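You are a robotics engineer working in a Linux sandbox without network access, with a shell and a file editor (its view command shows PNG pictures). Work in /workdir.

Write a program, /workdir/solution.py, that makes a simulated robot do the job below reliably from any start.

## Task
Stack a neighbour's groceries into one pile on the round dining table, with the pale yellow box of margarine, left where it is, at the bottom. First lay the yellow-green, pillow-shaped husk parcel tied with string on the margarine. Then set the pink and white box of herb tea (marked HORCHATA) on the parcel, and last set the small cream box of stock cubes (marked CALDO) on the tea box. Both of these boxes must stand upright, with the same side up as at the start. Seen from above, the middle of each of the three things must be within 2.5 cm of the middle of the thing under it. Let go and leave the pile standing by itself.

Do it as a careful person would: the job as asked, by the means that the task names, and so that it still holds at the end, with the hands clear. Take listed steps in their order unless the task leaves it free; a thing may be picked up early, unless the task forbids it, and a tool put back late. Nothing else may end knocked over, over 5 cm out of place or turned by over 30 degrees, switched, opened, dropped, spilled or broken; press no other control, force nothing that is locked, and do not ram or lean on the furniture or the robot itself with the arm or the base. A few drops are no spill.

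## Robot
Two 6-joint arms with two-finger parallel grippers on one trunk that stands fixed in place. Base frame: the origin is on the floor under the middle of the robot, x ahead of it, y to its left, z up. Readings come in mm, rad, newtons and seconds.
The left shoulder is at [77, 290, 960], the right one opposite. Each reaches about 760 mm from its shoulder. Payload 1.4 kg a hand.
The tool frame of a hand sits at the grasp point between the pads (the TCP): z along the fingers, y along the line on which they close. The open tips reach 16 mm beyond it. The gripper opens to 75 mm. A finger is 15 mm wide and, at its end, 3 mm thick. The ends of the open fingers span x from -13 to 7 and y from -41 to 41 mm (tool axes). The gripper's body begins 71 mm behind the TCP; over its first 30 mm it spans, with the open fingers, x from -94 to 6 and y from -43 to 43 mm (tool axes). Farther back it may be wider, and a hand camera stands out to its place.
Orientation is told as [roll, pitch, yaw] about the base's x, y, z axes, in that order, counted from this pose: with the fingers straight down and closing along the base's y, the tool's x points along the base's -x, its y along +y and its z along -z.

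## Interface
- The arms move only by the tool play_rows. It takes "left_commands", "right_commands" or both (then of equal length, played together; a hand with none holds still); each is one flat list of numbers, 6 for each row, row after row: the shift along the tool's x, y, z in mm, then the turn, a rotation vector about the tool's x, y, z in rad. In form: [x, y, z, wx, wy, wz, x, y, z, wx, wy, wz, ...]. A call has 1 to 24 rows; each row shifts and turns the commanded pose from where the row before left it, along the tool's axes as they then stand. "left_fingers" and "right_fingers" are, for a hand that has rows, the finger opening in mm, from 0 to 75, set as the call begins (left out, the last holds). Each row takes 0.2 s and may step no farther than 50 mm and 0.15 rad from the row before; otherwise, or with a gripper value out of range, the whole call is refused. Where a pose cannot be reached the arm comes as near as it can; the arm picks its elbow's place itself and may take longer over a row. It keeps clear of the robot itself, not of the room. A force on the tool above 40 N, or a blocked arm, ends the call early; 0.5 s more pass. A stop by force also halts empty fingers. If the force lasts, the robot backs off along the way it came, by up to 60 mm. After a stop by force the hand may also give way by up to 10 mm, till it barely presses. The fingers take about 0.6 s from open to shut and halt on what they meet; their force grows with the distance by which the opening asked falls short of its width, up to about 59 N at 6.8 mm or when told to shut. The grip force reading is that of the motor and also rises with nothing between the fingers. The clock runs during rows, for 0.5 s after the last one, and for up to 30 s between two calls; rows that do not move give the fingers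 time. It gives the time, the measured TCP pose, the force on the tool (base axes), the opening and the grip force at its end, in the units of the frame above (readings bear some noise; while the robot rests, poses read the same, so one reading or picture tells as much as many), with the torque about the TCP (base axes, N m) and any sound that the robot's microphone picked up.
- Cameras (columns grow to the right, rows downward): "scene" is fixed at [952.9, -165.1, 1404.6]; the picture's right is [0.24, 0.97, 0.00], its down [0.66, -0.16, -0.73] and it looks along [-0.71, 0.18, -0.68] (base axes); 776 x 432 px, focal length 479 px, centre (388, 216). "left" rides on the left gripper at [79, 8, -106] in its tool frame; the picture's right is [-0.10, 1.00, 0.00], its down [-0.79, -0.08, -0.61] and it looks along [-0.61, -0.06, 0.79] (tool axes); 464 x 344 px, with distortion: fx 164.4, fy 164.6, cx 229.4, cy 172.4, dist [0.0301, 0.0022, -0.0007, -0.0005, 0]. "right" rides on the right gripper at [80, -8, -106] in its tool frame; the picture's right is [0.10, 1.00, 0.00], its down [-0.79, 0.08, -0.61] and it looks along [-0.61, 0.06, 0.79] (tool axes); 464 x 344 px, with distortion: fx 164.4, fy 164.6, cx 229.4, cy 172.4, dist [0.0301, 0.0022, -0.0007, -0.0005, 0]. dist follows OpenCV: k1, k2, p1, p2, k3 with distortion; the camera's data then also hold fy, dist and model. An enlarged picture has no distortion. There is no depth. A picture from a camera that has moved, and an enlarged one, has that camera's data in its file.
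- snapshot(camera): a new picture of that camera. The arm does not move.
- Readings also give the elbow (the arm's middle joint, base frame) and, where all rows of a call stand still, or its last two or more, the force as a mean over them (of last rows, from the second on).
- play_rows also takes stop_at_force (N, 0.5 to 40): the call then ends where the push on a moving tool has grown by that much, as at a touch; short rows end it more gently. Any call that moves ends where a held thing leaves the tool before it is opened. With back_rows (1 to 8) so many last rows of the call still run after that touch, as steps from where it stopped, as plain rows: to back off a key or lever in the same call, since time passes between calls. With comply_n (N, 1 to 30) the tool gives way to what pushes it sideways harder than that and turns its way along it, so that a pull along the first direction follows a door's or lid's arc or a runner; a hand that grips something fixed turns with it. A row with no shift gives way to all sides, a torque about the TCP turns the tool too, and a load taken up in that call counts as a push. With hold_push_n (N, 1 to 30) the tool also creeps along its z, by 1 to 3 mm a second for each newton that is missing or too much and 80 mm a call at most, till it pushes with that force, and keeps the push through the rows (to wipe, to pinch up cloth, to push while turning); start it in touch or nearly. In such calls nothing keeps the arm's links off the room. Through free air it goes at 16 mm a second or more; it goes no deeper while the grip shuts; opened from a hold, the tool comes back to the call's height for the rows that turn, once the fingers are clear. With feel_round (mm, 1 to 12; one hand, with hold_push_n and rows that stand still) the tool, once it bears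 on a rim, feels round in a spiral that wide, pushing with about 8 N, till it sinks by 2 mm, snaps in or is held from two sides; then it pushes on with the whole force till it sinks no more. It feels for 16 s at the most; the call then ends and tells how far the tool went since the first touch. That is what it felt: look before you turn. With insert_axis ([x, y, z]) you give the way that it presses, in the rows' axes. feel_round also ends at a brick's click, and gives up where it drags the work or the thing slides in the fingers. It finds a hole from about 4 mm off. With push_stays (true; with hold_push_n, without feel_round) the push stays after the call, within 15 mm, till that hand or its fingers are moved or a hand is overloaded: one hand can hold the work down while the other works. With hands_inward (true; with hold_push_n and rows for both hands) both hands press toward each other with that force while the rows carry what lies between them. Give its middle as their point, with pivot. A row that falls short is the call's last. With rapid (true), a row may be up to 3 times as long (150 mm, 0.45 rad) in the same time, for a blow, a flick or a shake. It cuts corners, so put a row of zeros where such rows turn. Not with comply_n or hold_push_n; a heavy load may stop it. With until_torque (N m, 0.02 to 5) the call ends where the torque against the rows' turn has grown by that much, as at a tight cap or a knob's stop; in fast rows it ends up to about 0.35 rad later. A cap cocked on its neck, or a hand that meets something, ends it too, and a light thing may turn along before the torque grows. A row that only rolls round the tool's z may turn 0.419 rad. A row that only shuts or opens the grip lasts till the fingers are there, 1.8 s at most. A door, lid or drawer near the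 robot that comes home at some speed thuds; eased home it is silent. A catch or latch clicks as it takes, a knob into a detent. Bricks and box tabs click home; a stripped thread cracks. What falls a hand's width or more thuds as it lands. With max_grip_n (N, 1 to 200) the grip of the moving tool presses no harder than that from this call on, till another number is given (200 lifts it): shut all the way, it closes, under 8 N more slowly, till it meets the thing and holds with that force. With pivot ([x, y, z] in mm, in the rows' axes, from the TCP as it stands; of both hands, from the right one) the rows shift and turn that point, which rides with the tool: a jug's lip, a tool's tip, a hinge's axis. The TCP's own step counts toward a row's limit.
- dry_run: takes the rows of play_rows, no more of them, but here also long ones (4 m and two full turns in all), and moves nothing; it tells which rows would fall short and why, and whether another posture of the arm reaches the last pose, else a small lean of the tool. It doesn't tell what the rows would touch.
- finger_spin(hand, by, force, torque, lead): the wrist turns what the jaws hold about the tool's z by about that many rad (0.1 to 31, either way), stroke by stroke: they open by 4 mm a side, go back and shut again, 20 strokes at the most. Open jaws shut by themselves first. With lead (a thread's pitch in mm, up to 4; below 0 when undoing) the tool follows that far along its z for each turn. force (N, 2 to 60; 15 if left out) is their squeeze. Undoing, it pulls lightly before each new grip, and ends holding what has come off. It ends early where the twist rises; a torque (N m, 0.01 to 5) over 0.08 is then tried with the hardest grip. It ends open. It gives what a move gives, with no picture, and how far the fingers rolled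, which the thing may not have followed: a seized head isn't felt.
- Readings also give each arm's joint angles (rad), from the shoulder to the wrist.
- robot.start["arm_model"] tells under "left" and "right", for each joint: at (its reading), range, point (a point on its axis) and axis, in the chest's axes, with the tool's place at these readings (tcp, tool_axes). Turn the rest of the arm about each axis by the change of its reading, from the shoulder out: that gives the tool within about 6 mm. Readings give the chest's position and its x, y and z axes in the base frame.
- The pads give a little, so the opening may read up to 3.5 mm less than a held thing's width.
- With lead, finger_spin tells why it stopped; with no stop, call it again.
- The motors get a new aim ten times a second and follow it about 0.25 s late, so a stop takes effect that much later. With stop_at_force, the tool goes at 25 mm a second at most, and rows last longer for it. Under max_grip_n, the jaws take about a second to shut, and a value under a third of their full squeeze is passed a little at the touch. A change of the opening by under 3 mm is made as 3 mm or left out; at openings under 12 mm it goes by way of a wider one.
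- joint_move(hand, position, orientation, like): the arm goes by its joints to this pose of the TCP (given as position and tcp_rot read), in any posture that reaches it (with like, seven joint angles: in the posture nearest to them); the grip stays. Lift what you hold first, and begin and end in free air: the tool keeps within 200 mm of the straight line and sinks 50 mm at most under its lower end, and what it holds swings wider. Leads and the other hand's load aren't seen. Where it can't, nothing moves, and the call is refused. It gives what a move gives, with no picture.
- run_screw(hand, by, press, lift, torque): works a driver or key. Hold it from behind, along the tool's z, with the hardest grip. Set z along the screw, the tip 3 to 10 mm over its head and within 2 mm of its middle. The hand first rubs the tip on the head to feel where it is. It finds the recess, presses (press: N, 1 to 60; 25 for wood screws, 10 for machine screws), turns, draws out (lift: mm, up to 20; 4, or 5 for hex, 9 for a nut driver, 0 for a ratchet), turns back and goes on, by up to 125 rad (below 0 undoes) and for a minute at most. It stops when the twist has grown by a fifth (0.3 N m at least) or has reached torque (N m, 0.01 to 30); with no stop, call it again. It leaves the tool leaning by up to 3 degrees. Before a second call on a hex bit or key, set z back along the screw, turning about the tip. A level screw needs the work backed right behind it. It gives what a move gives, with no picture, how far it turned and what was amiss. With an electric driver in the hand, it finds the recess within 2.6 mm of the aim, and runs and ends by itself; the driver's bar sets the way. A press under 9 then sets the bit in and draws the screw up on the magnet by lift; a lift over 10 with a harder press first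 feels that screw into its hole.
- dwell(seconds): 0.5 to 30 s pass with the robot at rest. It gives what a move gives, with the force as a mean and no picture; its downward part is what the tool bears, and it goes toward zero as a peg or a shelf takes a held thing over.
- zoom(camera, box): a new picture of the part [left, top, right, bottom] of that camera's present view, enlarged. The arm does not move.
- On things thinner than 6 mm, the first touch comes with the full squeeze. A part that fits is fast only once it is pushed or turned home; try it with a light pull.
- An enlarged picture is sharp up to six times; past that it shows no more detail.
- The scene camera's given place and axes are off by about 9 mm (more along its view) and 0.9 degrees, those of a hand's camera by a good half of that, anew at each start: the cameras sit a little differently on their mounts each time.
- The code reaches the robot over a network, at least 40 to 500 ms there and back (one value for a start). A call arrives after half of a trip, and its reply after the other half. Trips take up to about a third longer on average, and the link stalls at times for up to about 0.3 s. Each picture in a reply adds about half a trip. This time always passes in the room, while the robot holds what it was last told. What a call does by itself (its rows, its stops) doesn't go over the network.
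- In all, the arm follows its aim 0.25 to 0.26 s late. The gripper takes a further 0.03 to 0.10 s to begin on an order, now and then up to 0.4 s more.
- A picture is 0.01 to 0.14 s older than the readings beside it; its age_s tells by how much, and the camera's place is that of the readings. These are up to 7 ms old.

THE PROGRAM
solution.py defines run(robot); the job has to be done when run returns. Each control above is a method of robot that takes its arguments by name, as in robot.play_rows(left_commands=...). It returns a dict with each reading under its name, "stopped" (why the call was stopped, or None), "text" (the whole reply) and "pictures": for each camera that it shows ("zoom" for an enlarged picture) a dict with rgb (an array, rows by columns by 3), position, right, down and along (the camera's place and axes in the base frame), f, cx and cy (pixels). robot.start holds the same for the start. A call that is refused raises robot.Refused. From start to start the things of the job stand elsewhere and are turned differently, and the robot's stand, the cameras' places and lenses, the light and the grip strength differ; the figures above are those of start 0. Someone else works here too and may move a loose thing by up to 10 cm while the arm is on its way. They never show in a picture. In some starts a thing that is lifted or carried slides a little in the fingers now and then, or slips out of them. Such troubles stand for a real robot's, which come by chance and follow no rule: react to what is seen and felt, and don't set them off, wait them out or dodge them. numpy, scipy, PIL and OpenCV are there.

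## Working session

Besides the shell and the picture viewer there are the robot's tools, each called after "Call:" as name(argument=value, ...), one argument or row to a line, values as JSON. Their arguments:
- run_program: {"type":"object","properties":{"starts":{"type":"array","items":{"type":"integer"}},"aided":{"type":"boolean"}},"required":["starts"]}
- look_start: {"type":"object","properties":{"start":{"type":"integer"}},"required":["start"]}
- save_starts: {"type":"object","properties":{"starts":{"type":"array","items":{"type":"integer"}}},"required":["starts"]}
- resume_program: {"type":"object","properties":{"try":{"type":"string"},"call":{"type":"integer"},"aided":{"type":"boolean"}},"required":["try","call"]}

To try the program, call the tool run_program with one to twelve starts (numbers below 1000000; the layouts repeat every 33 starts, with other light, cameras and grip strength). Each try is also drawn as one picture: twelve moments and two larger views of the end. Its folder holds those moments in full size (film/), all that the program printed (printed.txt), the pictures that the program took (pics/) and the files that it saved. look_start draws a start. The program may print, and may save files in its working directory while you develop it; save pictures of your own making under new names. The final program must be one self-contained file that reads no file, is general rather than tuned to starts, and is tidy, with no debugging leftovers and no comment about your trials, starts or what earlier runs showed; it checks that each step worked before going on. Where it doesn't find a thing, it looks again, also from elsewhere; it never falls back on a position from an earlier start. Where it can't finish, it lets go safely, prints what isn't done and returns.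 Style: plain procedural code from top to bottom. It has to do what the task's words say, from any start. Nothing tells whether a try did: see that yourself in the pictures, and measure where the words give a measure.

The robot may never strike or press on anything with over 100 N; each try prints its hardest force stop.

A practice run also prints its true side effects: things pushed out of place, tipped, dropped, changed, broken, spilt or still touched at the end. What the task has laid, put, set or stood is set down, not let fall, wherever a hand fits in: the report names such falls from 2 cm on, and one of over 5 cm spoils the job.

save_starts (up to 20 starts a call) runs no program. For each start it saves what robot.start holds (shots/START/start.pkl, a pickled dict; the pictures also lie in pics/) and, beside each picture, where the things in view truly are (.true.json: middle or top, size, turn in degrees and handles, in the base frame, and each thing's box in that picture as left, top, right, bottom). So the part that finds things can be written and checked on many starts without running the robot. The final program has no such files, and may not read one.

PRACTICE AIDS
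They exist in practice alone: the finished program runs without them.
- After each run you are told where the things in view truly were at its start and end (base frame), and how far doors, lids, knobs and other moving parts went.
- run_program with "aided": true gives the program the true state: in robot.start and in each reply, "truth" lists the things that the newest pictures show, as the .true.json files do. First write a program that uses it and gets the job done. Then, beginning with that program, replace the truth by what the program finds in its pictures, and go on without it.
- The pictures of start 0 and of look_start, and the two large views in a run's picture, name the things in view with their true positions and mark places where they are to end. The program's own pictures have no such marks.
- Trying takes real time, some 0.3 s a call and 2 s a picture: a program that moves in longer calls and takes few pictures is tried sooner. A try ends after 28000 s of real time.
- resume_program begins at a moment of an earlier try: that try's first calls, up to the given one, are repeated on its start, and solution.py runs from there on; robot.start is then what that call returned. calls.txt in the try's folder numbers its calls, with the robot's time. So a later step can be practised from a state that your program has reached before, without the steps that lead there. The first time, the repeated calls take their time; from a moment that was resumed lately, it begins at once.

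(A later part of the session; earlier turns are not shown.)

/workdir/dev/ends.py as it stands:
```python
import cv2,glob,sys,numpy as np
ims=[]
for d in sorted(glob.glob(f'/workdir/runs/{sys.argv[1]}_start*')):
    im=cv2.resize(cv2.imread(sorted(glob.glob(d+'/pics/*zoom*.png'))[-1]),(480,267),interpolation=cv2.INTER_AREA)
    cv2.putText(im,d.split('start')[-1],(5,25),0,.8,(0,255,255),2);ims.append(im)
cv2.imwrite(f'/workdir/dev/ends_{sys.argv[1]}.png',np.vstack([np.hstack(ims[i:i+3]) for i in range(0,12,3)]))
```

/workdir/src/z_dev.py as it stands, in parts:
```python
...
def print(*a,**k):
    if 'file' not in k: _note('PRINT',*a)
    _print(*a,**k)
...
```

View /workdir/dev/ends_022.png

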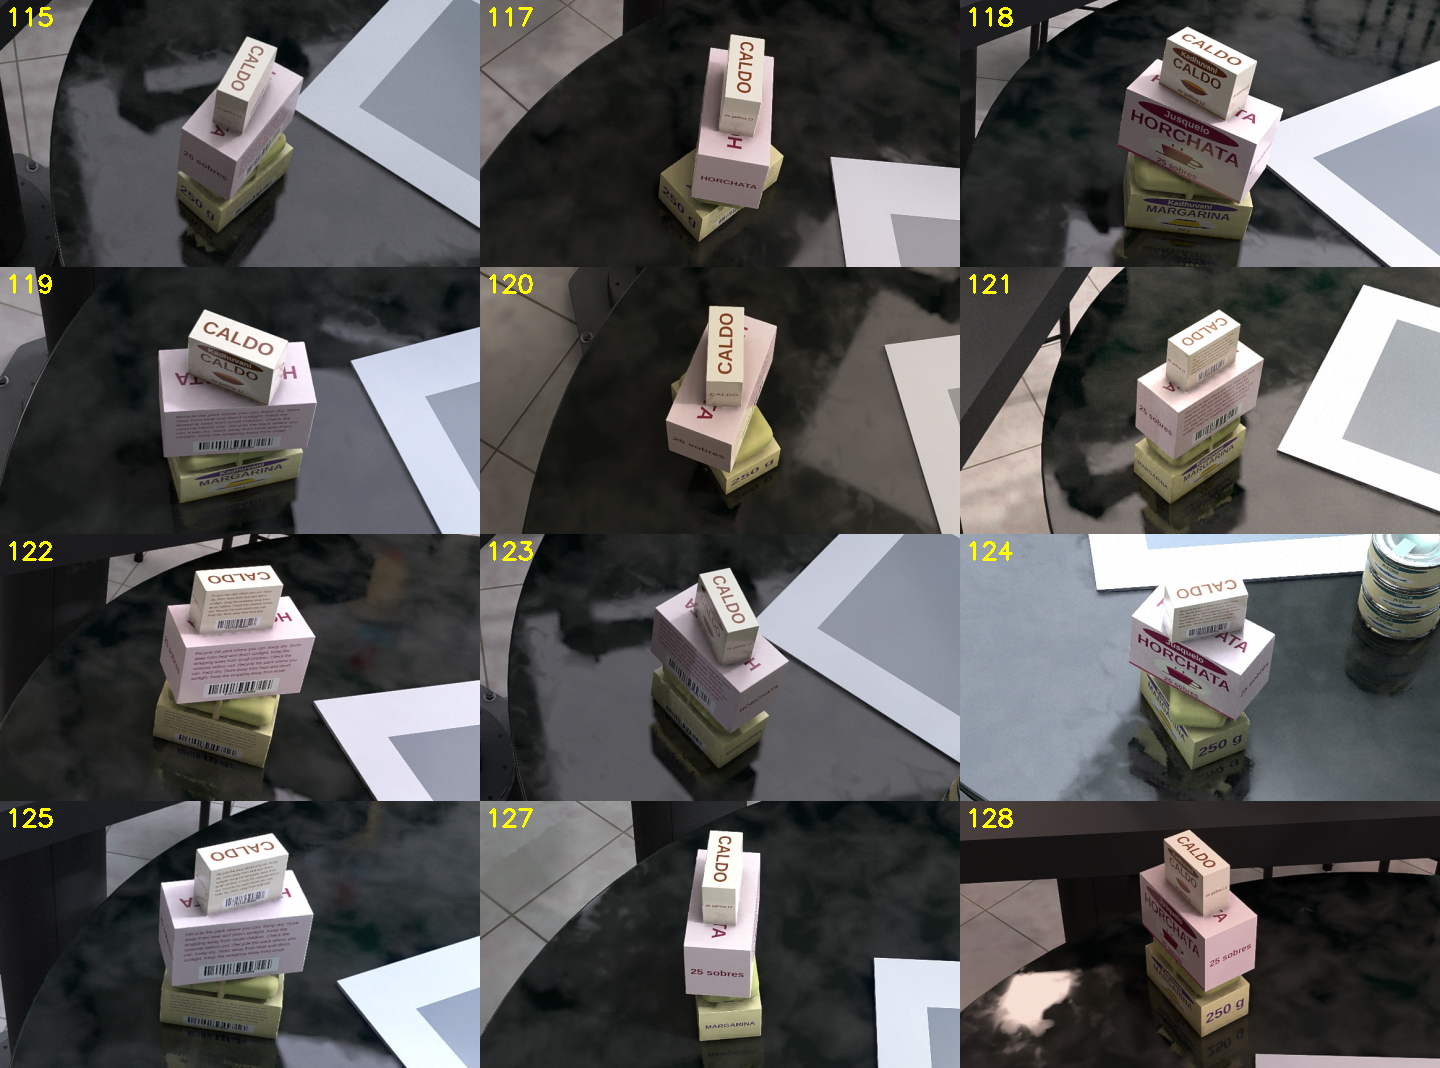

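View /workdir/runs/022_start121/film.png

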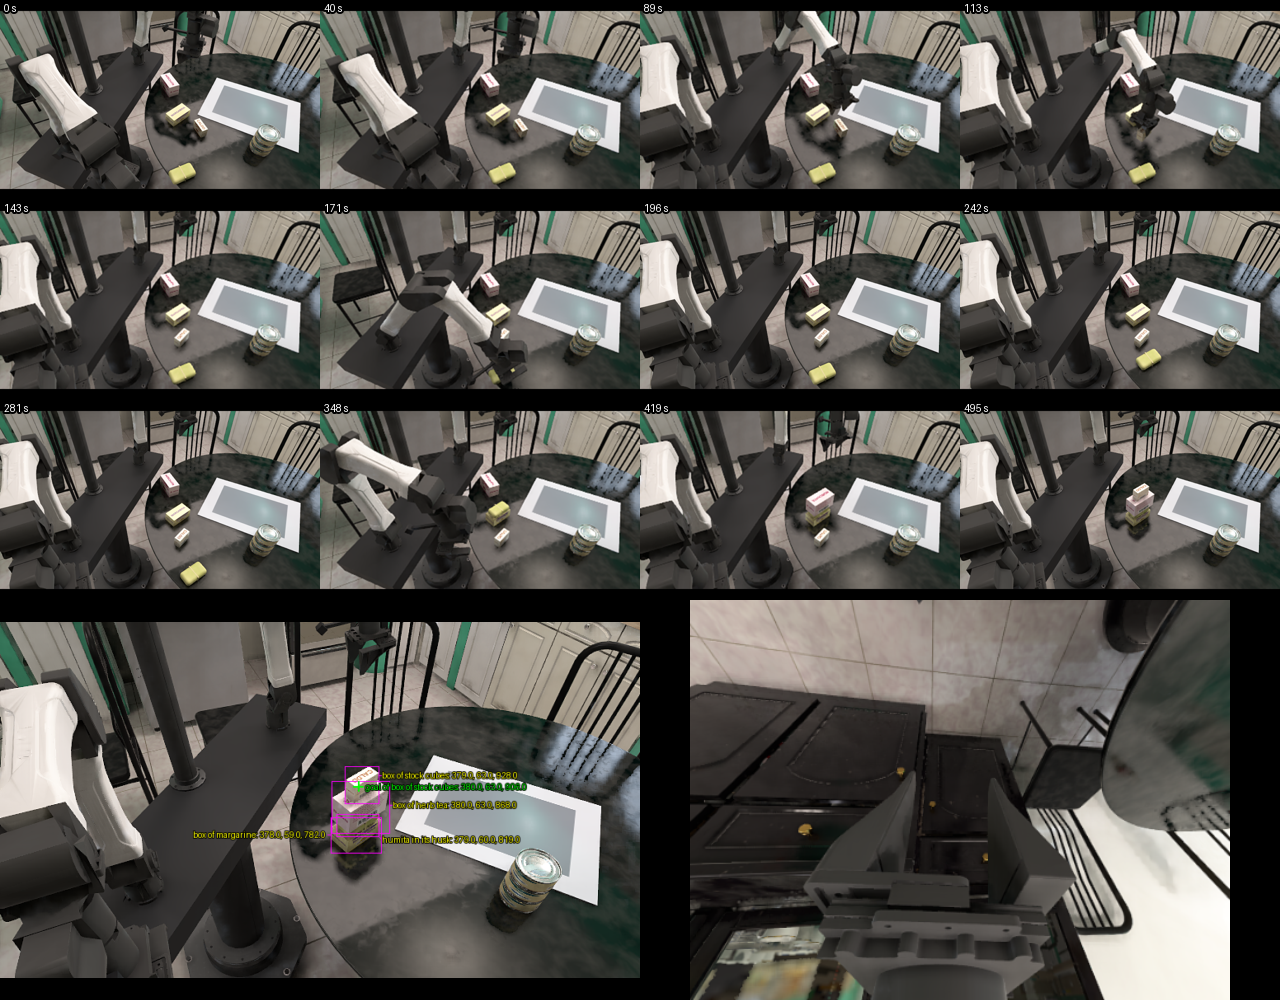

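```bash
cd /workdir && grep -h "slipped" runs/01[4-9]_start*/printed.txt runs/02*_start*/printed.txt | sort | uniq -c; for f in $(grep -l "slipped" runs/01[4-9]_start*/printed.txt runs/02*_start*/printed.txt); do echo $f $(grep slipped $f | awk '{print $2}'); done; ls runs/022_start119/pics/*.png | xargs -n1 basename | tr '\n' ' '; echo; ls runs/022_start121/pics/*.png | xargs -n1 basename | tr '\n' ' '; echo;  ls runs/022_start125/pics/*.png | xargs -n1 basename | tr '\n' ' '
```

```text
     21 the cubes slipped out of the fingers
     19 the parcel slipped out of the fingers
      7 the tea slipped out of the fingers
runs/016_start33/printed.txt cubes parcel cubes
runs/016_start37/printed.txt cubes
runs/016_start43/printed.txt parcel tea
runs/016_start46/printed.txt tea
runs/016_start49/printed.txt cubes
runs/016_start51/printed.txt cubes
runs/016_start52/printed.txt parcel
runs/016_start55/printed.txt parcel
runs/016_start57/printed.txt cubes cubes cubes cubes
runs/016_start62/printed.txt cubes parcel tea
runs/017_start76/printed.txt cubes
runs/018_start86/printed.txt parcel parcel cubes
runs/018_start88/printed.txt cubes
runs/019_start49/printed.txt cubes
runs/019_start55/printed.txt cubes parcel parcel cubes
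runs/019_start62/printed.txt tea cubes cubes cubes cubes
runs/019_start91/printed.txt parcel parcel tea
runs/019_start95/printed.txt parcel tea
runs/019_start96/printed.txt parcel
runs/020_start103/printed.txt parcel
runs/020_start49/printed.txt cubes
runs/020_start62/printed.txt tea
runs/020_start99/printed.txt parcel
runs/022_start119/printed.txt parcel
runs/022_start121/printed.txt parcel parcel
runs/022_start125/printed.txt parcel
000_left.png 000_right.png 000_scene.png 001_scene.png 002_zoom.png 004_left.png 005_left.png 007_right.png 008_right.png 012_zoom.png 013_scene.png 016_left.png 020_left.png 026_left.png 032_left.png 036_left.png 037_left.png 042_left.png 046_left.png 047_left.png 055_left.png 059_zoom.png 060_scene.png 064_right.png 069_right.png 074_right.png 081_right.png 089_zoom.png 090_scene.png 091_zoom.png 092_scene.png 094_right.png 098_right.png 103_right.png 110_right.png 112_right.png 116_right.png 119_right.png 122_right.png 129_right.png 133_zoom.png 134_scene.png 136_right.png 141_right.png 146_right.png 153_right.png 156_right.png 158_right.png 163_right.png 166_right.png 173_right.png 177_zoom.png 178_scene.png 182_right.png 187_right.png 192_right.png 198_right.png 203_right.png 205_right.png 207_right.png 210_right.png 217_right.png 219_zoom.png 
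000_left.png 000_right.png 000_scene.png 001_scene.png 002_zoom.png 004_zoom.png 005_zoom.png 007_left.png 008_left.png 009_right.png 010_right.png 015_zoom.png 016_scene.png 019_left.png 024_left.png 030_left.png 038_left.png 042_left.png 044_left.png 048_left.png 055_left.png 061_zoom.png 062_scene.png 065_right.png 071_right.png 077_right.png 090_zoom.png 091_scene.png 092_zoom.png 093_scene.png 096_right.png 100_right.png 105_right.png 111_right.png 118_zoom.png 119_scene.png 120_zoom.png 121_scene.png 123_right.png 126_right.png 127_right.png 133_zoom.png 134_scene.png 135_zoom.png 136_scene.png 139_right.png 144_right.png 148_right.png 155_right.png 158_right.png 161_right.png 166_right.png 169_right.png 174_right.png 178_zoom.png 179_scene.png 181_left.png 185_left.png 191_left.png 196_left.png 198_left.png 201_left.png 204_left.png 207_left.png 213_left.png 217_zoom.png 218_scene.png 220_right.png 224_right.png 230_right.png 236_right.png 240_right.png 244_right.png 246_right.png 249_right.png 254_right.png 257_zoom.png 
000_left.png 000_right.png 000_scene.png 001_scene.png 002_zoom.png 004_left.png 005_left.png 006_right.png 008_right.png 012_zoom.png 013_scene.png 016_right.png 021_right.png 026_right.png 034_right.png 042_zoom.png 043_scene.png 044_zoom.png 045_scene.png 048_right.png 051_right.png 058_right.png 065_right.png 068_right.png 071_right.png 074_right.png 077_right.png 083_right.png 086_zoom.png 087_scene.png 089_left.png 093_left.png 098_left.png 105_left.png 108_left.png 110_left.png 115_left.png 118_left.png 126_left.png 129_zoom.png 131_scene.png 134_left.png 140_left.png 145_left.png 152_left.png 155_left.png 158_left.png 162_left.png 165_left.png 172_left.png 175_zoom.png 
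```

```bash
cd /workdir && python - <<'EOF'
import cv2,numpy as np
L=[(119,'081'),(119,'110'),(121,'077'),(121,'111'),(121,'148'),(121,'155'),(125,'034'),(125,'065')]
ims=[]
for s,k in L:
    im=cv2.imread(f'runs/022_start{s}/pics/{k}_right.png');im=(255*(im/255)**.7).astype(np.uint8)
    im=cv2.resize(im[60:290,110:350],None,fx=1.6,fy=1.6,interpolation=cv2.INTER_CUBIC);cv2.putText(im,f'{s} {k}',(5,25),0,.7,(0,255,255),2);ims.append(im)
cv2.imwrite('dev/slips_022.png',np.vstack([np.hstack(ims[:4]),np.hstack(ims[4:])]))
EOF
```

```text
(no output)
```

View /workdir/dev/slips_022.png

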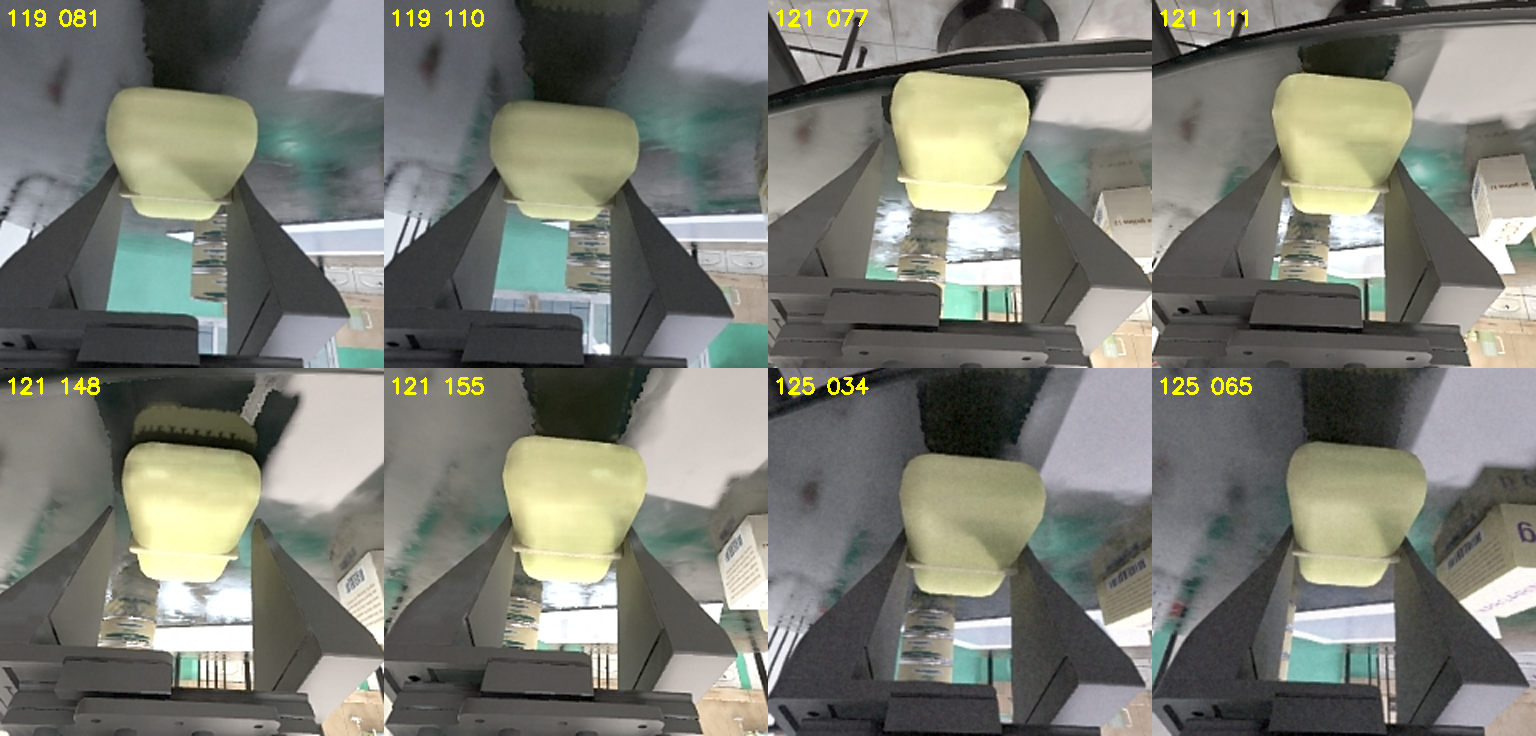

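```bash
cd /workdir
cmp solution.py dev/solution_021.py && echo unchanged
```

```text
unchanged
```

Call:
run_program(
  starts=[129,130,131,132,133,134,135,136,147,157,182,225],
  aided=false,
)

```text
start 129: the program ran to its end; ended at 281 s after 130 calls; force stops 0; side effects: none; picture: runs/023_start129/film.png
truly, at the start (base frame, mm): humita in its husk middle [579.0, -220.0, 774.0], turned -45.0 degrees; box of margarine middle [427.0, 16.0, 782.0], turned 12.0 degrees; box of herb tea middle [267.0, 199.0, 795.0], turned -45.0 degrees; box of stock cubes middle [382.0, 127.0, 785.0], turned -45.0 degrees; hardboard table mat middle [680.0, 286.0, 762.0], turned -7.0 degrees
truly, at the end (base frame, mm): humita in its husk middle [426.0, 16.0, 819.0], turned -78.0 degrees; box of margarine middle [427.0, 16.0, 782.0], turned 12.0 degrees; box of herb tea middle [425.0, 12.0, 868.0], turned 12.0 degrees; box of stock cubes middle [422.0, 10.0, 928.0], turned 11.0 degrees
the hand's camera does not find the parcel where expected
The pile stands.

start 130: the program ran to its end; ended at 302 s after 140 calls; force stops 0; side effects: none; picture: runs/023_start130/film.png
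truly, at the start (base frame, mm): humita in its husk middle [443.0, -87.0, 774.0], turned -45.0 degrees; box of margarine middle [518.0, 31.0, 782.0], turned -124.0 degrees; box of herb tea middle [297.0, 238.0, 795.0], turned -45.0 degrees; box of stock cubes middle [443.0, 172.0, 785.0], turned -45.0 degrees
truly, at the end (base frame, mm): humita in its husk middle [518.0, 31.0, 819.0], turned -44.0 degrees; box of margarine middle [518.0, 31.0, 782.0], turned -124.0 degrees; box of herb tea middle [516.0, 30.0, 868.0], turned 6.0 degrees; box of stock cubes middle [515.0, 27.0, 928.0], turned 5.0 degrees
the hand's camera does not find the parcel where expected
The pile stands.

start 131: the program ran to its end; ended at 342 s after 146 calls; force stops 0; side effects: none; picture: runs/023_start131/film.png
truly, at the start (base frame, mm): humita in its husk middle [569.0, -71.0, 774.0], turned -45.0 degrees; box of margarine middle [465.0, -27.0, 782.0], turned 74.0 degrees; box of herb tea middle [256.0, 270.0, 795.0], turned -45.0 degrees; box of stock cubes middle [438.0, 101.0, 785.0], turned -45.0 degrees
truly, at the end (base frame, mm): humita in its husk middle [467.0, -28.0, 819.0], turned -16.0 degrees; box of margarine middle [465.0, -27.0, 782.0], turned 74.0 degrees; box of herb tea middle [470.0, -26.0, 868.0], turned -96.0 degrees; box of stock cubes middle [469.0, -22.0, 928.0], turned -86.0 degrees
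the hand's camera does not find the tea where expected
The pile stands.

start 132: the program ran to its end; ended at 396 s after 167 calls; force stops 0; side effects: none; picture: runs/023_start132/film.png
truly, at the start (base frame, mm): humita in its husk middle [576.0, -172.0, 774.0], turned -45.0 degrees; box of margarine middle [516.0, -21.0, 782.0], turned -45.0 degrees; box of herb tea middle [412.0, 117.0, 795.0], turned -45.0 degrees; box of stock cubes middle [545.0, 38.0, 785.0], turned -45.0 degrees
truly, at the end (base frame, mm): humita in its husk middle [513.0, -19.0, 819.0], turned -115.0 degrees; box of margarine middle [516.0, -21.0, 782.0], turned -45.0 degrees; box of herb tea middle [513.0, -20.0, 868.0], turned -25.0 degrees; box of stock cubes middle [512.0, -21.0, 928.0], turned 155.0 degrees
The pile stands.

start 133: the program ran to its end; ended at 356 s after 165 calls; force stops 0; side effects: none; picture: runs/023_start133/film.png
truly, at the start (base frame, mm): humita in its husk middle [569.0, -189.0, 774.0], turned -45.0 degrees; box of margarine middle [447.0, -69.0, 782.0], turned -140.0 degrees; box of herb tea middle [271.0, 130.0, 795.0], turned -45.0 degrees; box of stock cubes middle [406.0, 43.0, 785.0], turned -45.0 degrees; hardboard table mat middle [679.0, 216.0, 762.0], turned -7.0 degrees; tin of tuna middle [730.0, -13.0, 855.0], turned -53.0 degrees
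truly, at the end (base frame, mm): humita in its husk middle [447.0, -67.0, 819.0], turned -50.0 degrees; box of margarine middle [447.0, -69.0, 782.0], turned -140.0 degrees; box of herb tea middle [448.0, -68.0, 868.0], turned -140.0 degrees; box of stock cubes middle [446.0, -68.0, 928.0], turned 40.0 degrees
the parcel slipped out of the fingers
the hand's camera does not find the parcel where expected
The pile stands.

start 134: the program ran to its end; ended at 454 s after 198 calls; force stops 0; side effects: none; picture: runs/023_start134/film.png
truly, at the start (base frame, mm): humita in its husk middle [576.0, -218.0, 774.0], turned -45.0 degrees; box of margarine middle [589.0, -91.0, 782.0], turned -50.0 degrees; box of herb tea middle [363.0, 148.0, 795.0], turned -45.0 degrees; box of stock cubes middle [532.0, 17.0, 785.0], turned -45.0 degrees
truly, at the end (base frame, mm): humita in its husk middle [593.0, -89.0, 819.0], turned -90.0 degrees; box of margarine middle [589.0, -91.0, 782.0], turned -50.0 degrees; box of herb tea middle [592.0, -89.0, 868.0], turned -31.0 degrees; box of stock cubes middle [589.0, -88.0, 928.0], turned 168.0 degrees
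the parcel slipped out of the fingers
The pile stands.

start 135: the program ran to its end; ended at 297 s after 129 calls; force stops 0; side effects: none; picture: runs/023_start135/film.png
truly, at the start (base frame, mm): humita in its husk middle [558.0, -109.0, 774.0], turned -45.0 degrees; box of margarine middle [520.0, 19.0, 782.0], turned -35.0 degrees; box of herb tea middle [334.0, 217.0, 795.0], turned -45.0 degrees; box of stock cubes middle [457.0, 146.0, 785.0], turned -45.0 degrees
truly, at the end (base frame, mm): humita in its husk middle [520.0, 19.0, 819.0], turned -75.0 degrees; box of margarine middle [520.0, 19.0, 782.0], turned -35.0 degrees; box of herb tea middle [520.0, 17.0, 868.0], turned 5.0 degrees; box of stock cubes middle [518.0, 15.0, 928.0], turned 5.0 degrees
The pile stands.

start 136: the program ran to its end; ended at 303 s after 134 calls; force stops 0; side effects: none; picture: runs/023_start136/film.png
truly, at the start (base frame, mm): humita in its husk middle [620.0, -56.0, 774.0], turned -45.0 degrees; box of margarine middle [497.0, 32.0, 782.0], turned 48.0 degrees; box of herb tea middle [301.0, 194.0, 795.0], turned -45.0 degrees; box of stock cubes middle [421.0, 177.0, 785.0], turned -45.0 degrees
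truly, at the end (base frame, mm): humita in its husk middle [496.0, 31.0, 819.0], turned -42.0 degrees; box of margarine middle [497.0, 32.0, 782.0], turned 48.0 degrees; box of herb tea middle [498.0, 28.0, 868.0], turned 17.0 degrees; box of stock cubes middle [495.0, 27.0, 928.0], turned 7.0 degrees
the hand's camera does not find the tea where expected
The pile stands.

start 147: the program ran to its end; ended at 295 s after 125 calls; force stops 0; side effects: none; picture: runs/023_start147/film.png
truly, at the start (base frame, mm): humita in its husk middle [544.0, -152.0, 774.0], turned -45.0 degrees; box of margarine middle [399.0, -32.0, 782.0], turned -49.0 degrees; box of herb tea middle [262.0, 129.0, 795.0], turned -45.0 degrees; box of stock cubes middle [433.0, 51.0, 785.0], turned -45.0 degrees
truly, at the end (base frame, mm): humita in its husk middle [399.0, -31.0, 819.0], turned -139.0 degrees; box of margarine middle [399.0, -32.0, 782.0], turned -49.0 degrees; box of herb tea middle [398.0, -30.0, 868.0], turned 141.0 degrees; box of stock cubes middle [398.0, -30.0, 928.0], turned -39.0 degrees
The pile stands.

start 157: the program ran to its end; ended at 494 s after 218 calls; force stops 0; side effects: none; picture: runs/023_start157/film.png
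truly, at the start (base frame, mm): humita in its husk middle [721.0, -242.0, 774.0], turned -45.0 degrees; box of margarine middle [590.0, -68.0, 782.0], turned -77.0 degrees; box of herb tea middle [370.0, 197.0, 795.0], turned -45.0 degrees; box of stock cubes middle [453.0, 68.0, 785.0], turned -45.0 degrees
truly, at the end (base frame, mm): humita in its husk middle [588.0, -71.0, 819.0], turned -17.0 degrees; box of margarine middle [590.0, -68.0, 782.0], turned -77.0 degrees; box of herb tea middle [587.0, -73.0, 868.0], turned -48.0 degrees; box of stock cubes middle [587.0, -71.0, 928.0], turned 162.0 degrees
the right arm was stopped: stopped in row 6 (right hand): the held thing left the tool; the commanded pose is now the measured one
The pile stands.

start 182: the program ran to its end; ended at 296 s after 143 calls; force stops 0; side effects: none; picture: runs/023_start182/film.png
truly, at the start (base frame, mm): humita in its husk middle [329.0, -185.0, 774.0], turned -90.0 degrees; box of margarine middle [507.0, -120.0, 782.0], turned -72.0 degrees; box of herb tea middle [517.0, 231.0, 795.0], turned -90.0 degrees; box of stock cubes middle [542.0, 6.0, 785.0], turned -90.0 degrees
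truly, at the end (base frame, mm): humita in its husk middle [510.0, -121.0, 819.0], turned -2.0 degrees; box of margarine middle [507.0, -120.0, 782.0], turned -72.0 degrees; box of herb tea middle [511.0, -121.0, 868.0], turned -63.0 degrees; box of stock cubes middle [514.0, -121.0, 928.0], turned -43.0 degrees; far glass door middle [169.0, -771.0, 1193.0], turned to 0.0 degrees (shut 0.0, open 95.0)
truly, parts that move: far glass door turns from 0 (shut) to 95 (open) degrees: 0 at the start, 0 to 0 on the way, 0 at the end
the hand's camera does not find the parcel where expected
The pile stands.

start 225: the program ran to its end; ended at 374 s after 152 calls; force stops 0; side effects: none; picture: runs/023_start225/film.png
truly, at the start (base frame, mm): humita in its husk middle [235.0, -385.0, 774.0], turned -90.0 degrees; box of margarine middle [277.0, -303.0, 782.0], turned -168.0 degrees; box of herb tea middle [282.0, 38.0, 795.0], turned -90.0 degrees; box of stock cubes middle [292.0, -197.0, 785.0], turned -90.0 degrees; tin of tuna middle [507.0, -475.0, 855.0], turned -98.0 degrees; tin of tuna middle [507.0, -475.0, 817.0], turned -71.0 degrees; tin of tuna middle [507.0, -475.0, 779.0], turned -90.0 degrees
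truly, at the end (base frame, mm): humita in its husk middle [276.0, -300.0, 819.0], turned -79.0 degrees; box of margarine middle [277.0, -301.0, 782.0], turned -172.0 degrees; box of herb tea middle [276.0, -300.0, 868.0], turned -169.0 degrees; box of stock cubes middle [275.0, -302.0, 928.0], turned -169.0 degrees; tin of tuna middle [507.0, -475.0, 855.0], turned -98.0 degrees; tin of tuna middle [507.0, -475.0, 817.0], turned -71.0 degrees; tin of tuna middle [507.0, -475.0, 779.0], turned -90.0 degrees
the hand's camera does not find the cubes where expected
the right arm did not get where it should
The pile stands.
```

```bash
cd /workdir && python dev/ends.py 023; python - <<'EOF'
import numpy as np
E={129:[(427,16),(426,16),(425,12),(422,10)],130:[(518,31),(518,31),(516,30),(515,27)],131:[(465,-27),(467,-28),(470,-26),(469,-22)],
132:[(516,-21),(513,-19),(513,-20),(512,-21)],133:[(447,-69),(447,-67),(448,-68),(446,-68)],134:[(589,-91),(593,-89),(592,-89),(589,-88)],
135:[(520,19),(520,19),(520,17),(518,15)],136:[(497,32),(496,31),(498,28),(495,27)],147:[(399,-32),(399,-31),(398,-30),(398,-30)],
157:[(590,-68),(588,-71),(587,-73),(587,-71)],182:[(507,-120),(510,-121),(511,-121),(514,-121)],225:[(277,-301),(276,-300),(276,-300),(275,-302)]}
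for s,p in E.items(): print(s,np.linalg.norm(np.diff(p,axis=0),axis=1).round(1))
EOF
for s in 157 225; do ls runs/023_start$s/pics/*.png | xargs -n1 basename | sed 's/.png//' | tr '\n' ' '; echo; done
```

```text
129 [1.  4.1 3.6]
130 [0.  2.2 3.2]
131 [2.2 3.6 4.1]
132 [3.6 1.  1.4]
133 [2.  1.4 2. ]
134 [4.5 1.  3.2]
135 [0.  2.  2.8]
136 [1.4 3.6 3.2]
147 [1.  1.4 0. ]
157 [3.6 2.2 2. ]
182 [3.2 1.  3. ]
225 [1.4 0.  2.2]
000_left 000_right 000_scene 001_scene 002_zoom 004_left 005_left 006_right 007_right 012_zoom 013_scene 017_right 024_right 030_right 037_right 040_right 044_right 047_right 051_right 060_right 061_right 065_right 066_right 070_right 071_right 083_right 085_zoom 087_scene 089_right 094_right 100_right 106_right 109_right 112_right 117_right 120_right 125_right 128_zoom 129_scene 131_left 135_left 140_left 146_left 149_left 151_left 154_left 157_left 163_left 166_zoom 167_scene 170_left 174_left 181_left 187_left 190_left 194_left 197_left 202_left 206_zoom 207_scene 210_right 217_right 225_right 232_right 235_right 237_right 240_right 244_right 249_right 251_zoom 
000_left 000_right 000_scene 001_scene 002_zoom 004_zoom 005_zoom 006_left 008_left 009_right 010_right 015_zoom 016_scene 020_left 025_left 026_left 034_zoom 035_scene 036_zoom 037_scene 040_right 045_right 051_right 057_right 060_right 063_right 065_right 069_right 075_right 077_zoom 078_scene 082_right 085_right 091_right 099_right 101_right 104_right 107_right 110_right 118_right 134_zoom 135_scene 138_right 143_right 148_right 156_right 159_right 162_right 164_right 167_right 175_right 177_zoom 
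```

View /workdir/dev/ends_023.png

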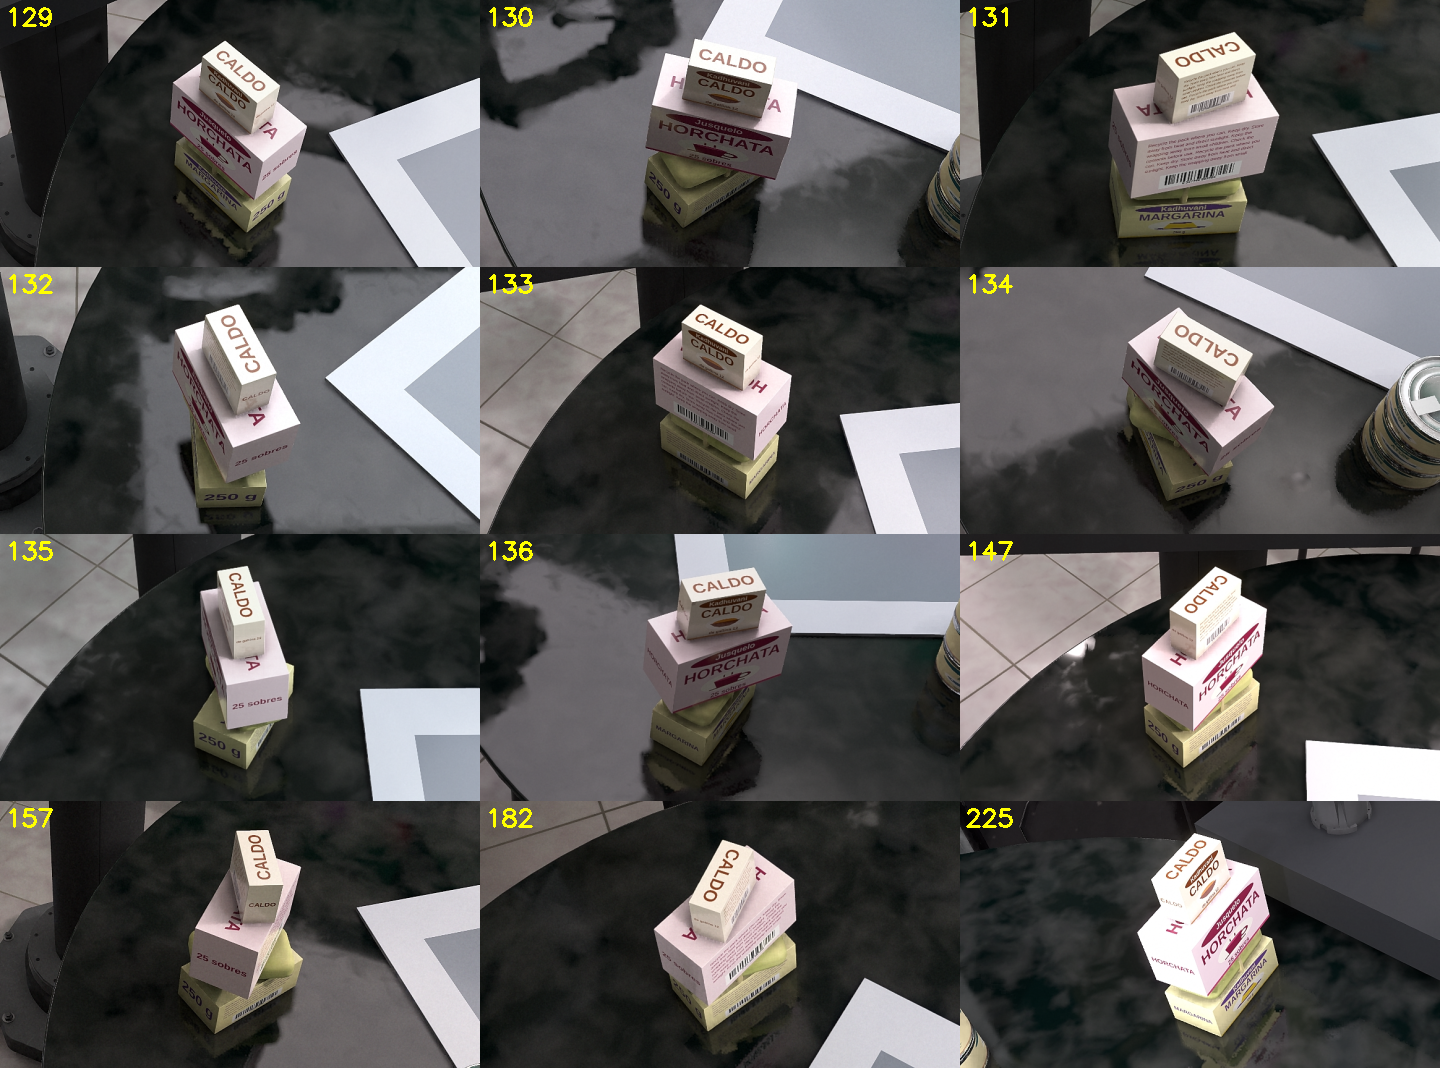

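View /workdir/runs/023_start225/film.png

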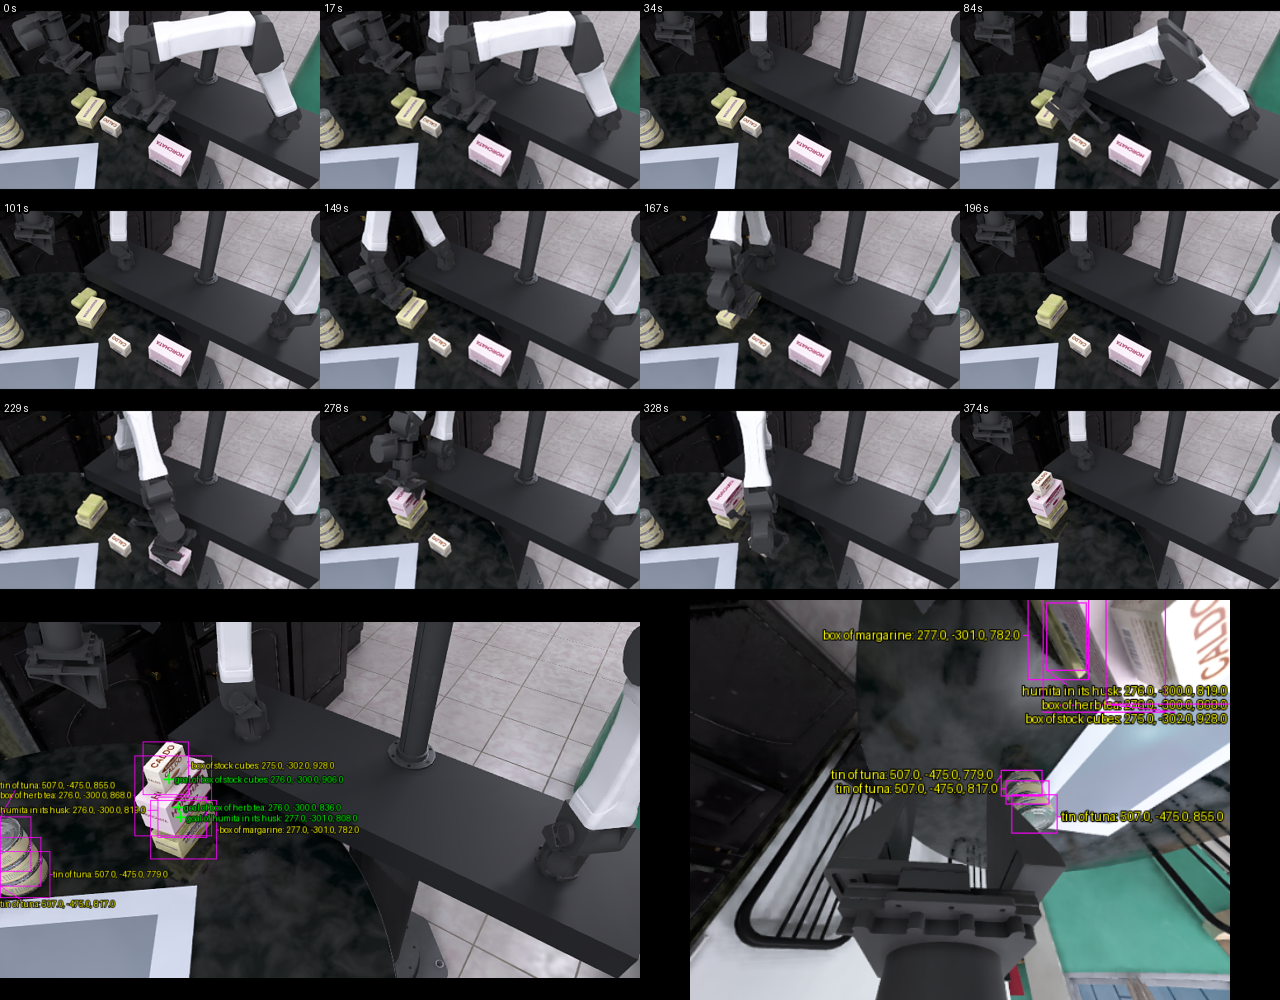

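View /workdir/runs/023_start157/film.png

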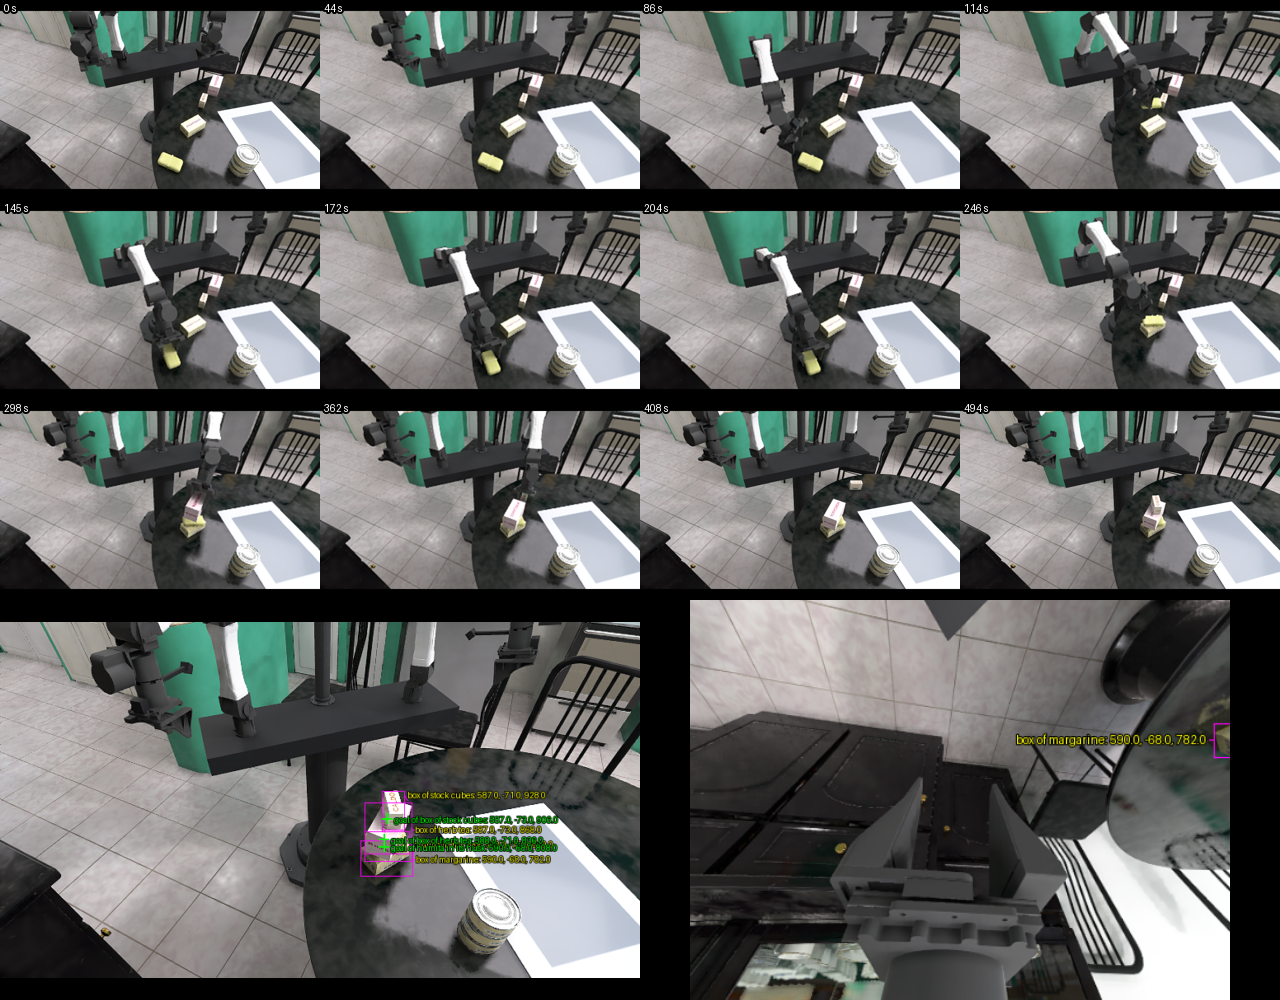

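```bash
cd /workdir && python - <<'EOF'
import cv2,numpy as np
L=[(157,'037'),(157,'044'),(157,'047'),(157,'051'),(157,'060'),(157,'070'),(225,'040'),(225,'045'),(225,'051'),(225,'057'),(225,'110'),(225,'118')]
ims=[]
for s,k in L:
    im=cv2.imread(f'runs/023_start{s}/pics/{k}_right.png');im=(255*(im/255)**.7).astype(np.uint8)
    cv2.putText(im,f'{s} {k}',(5,25),0,.7,(0,255,255),2);ims.append(im)
cv2.imwrite('dev/odd_023.png',np.vstack([np.hstack(ims[i:i+4]) for i in (0,4,8)]))
EOF
sed -n 98,120p runs/023_start225/calls.txt | tr '\n' ';'
```

```text
98 271.4 s snapshot;99 273.5 s play_rows;100 274.4 s play_rows;101 275.4 s play_rows;102 276.9 s play_rows;103 277.9 s play_rows;104 278.8 s play_rows;105 280.1 s play_rows;106 281.1 s play_rows;107 282.1 s play_rows;108 283.6 s play_rows;109 284.6 s play_rows;110 285.6 s play_rows;111 288.8 s play_rows;112 292.2 s play_rows;113 292.5 s zoom;114 293.8 s snapshot;115 299.9 s play_rows;116 303.3 s play_rows;117 303.6 s snapshot;118 308.8 s play_rows;119 310.7 s play_rows;120 312.7 s play_rows;
```

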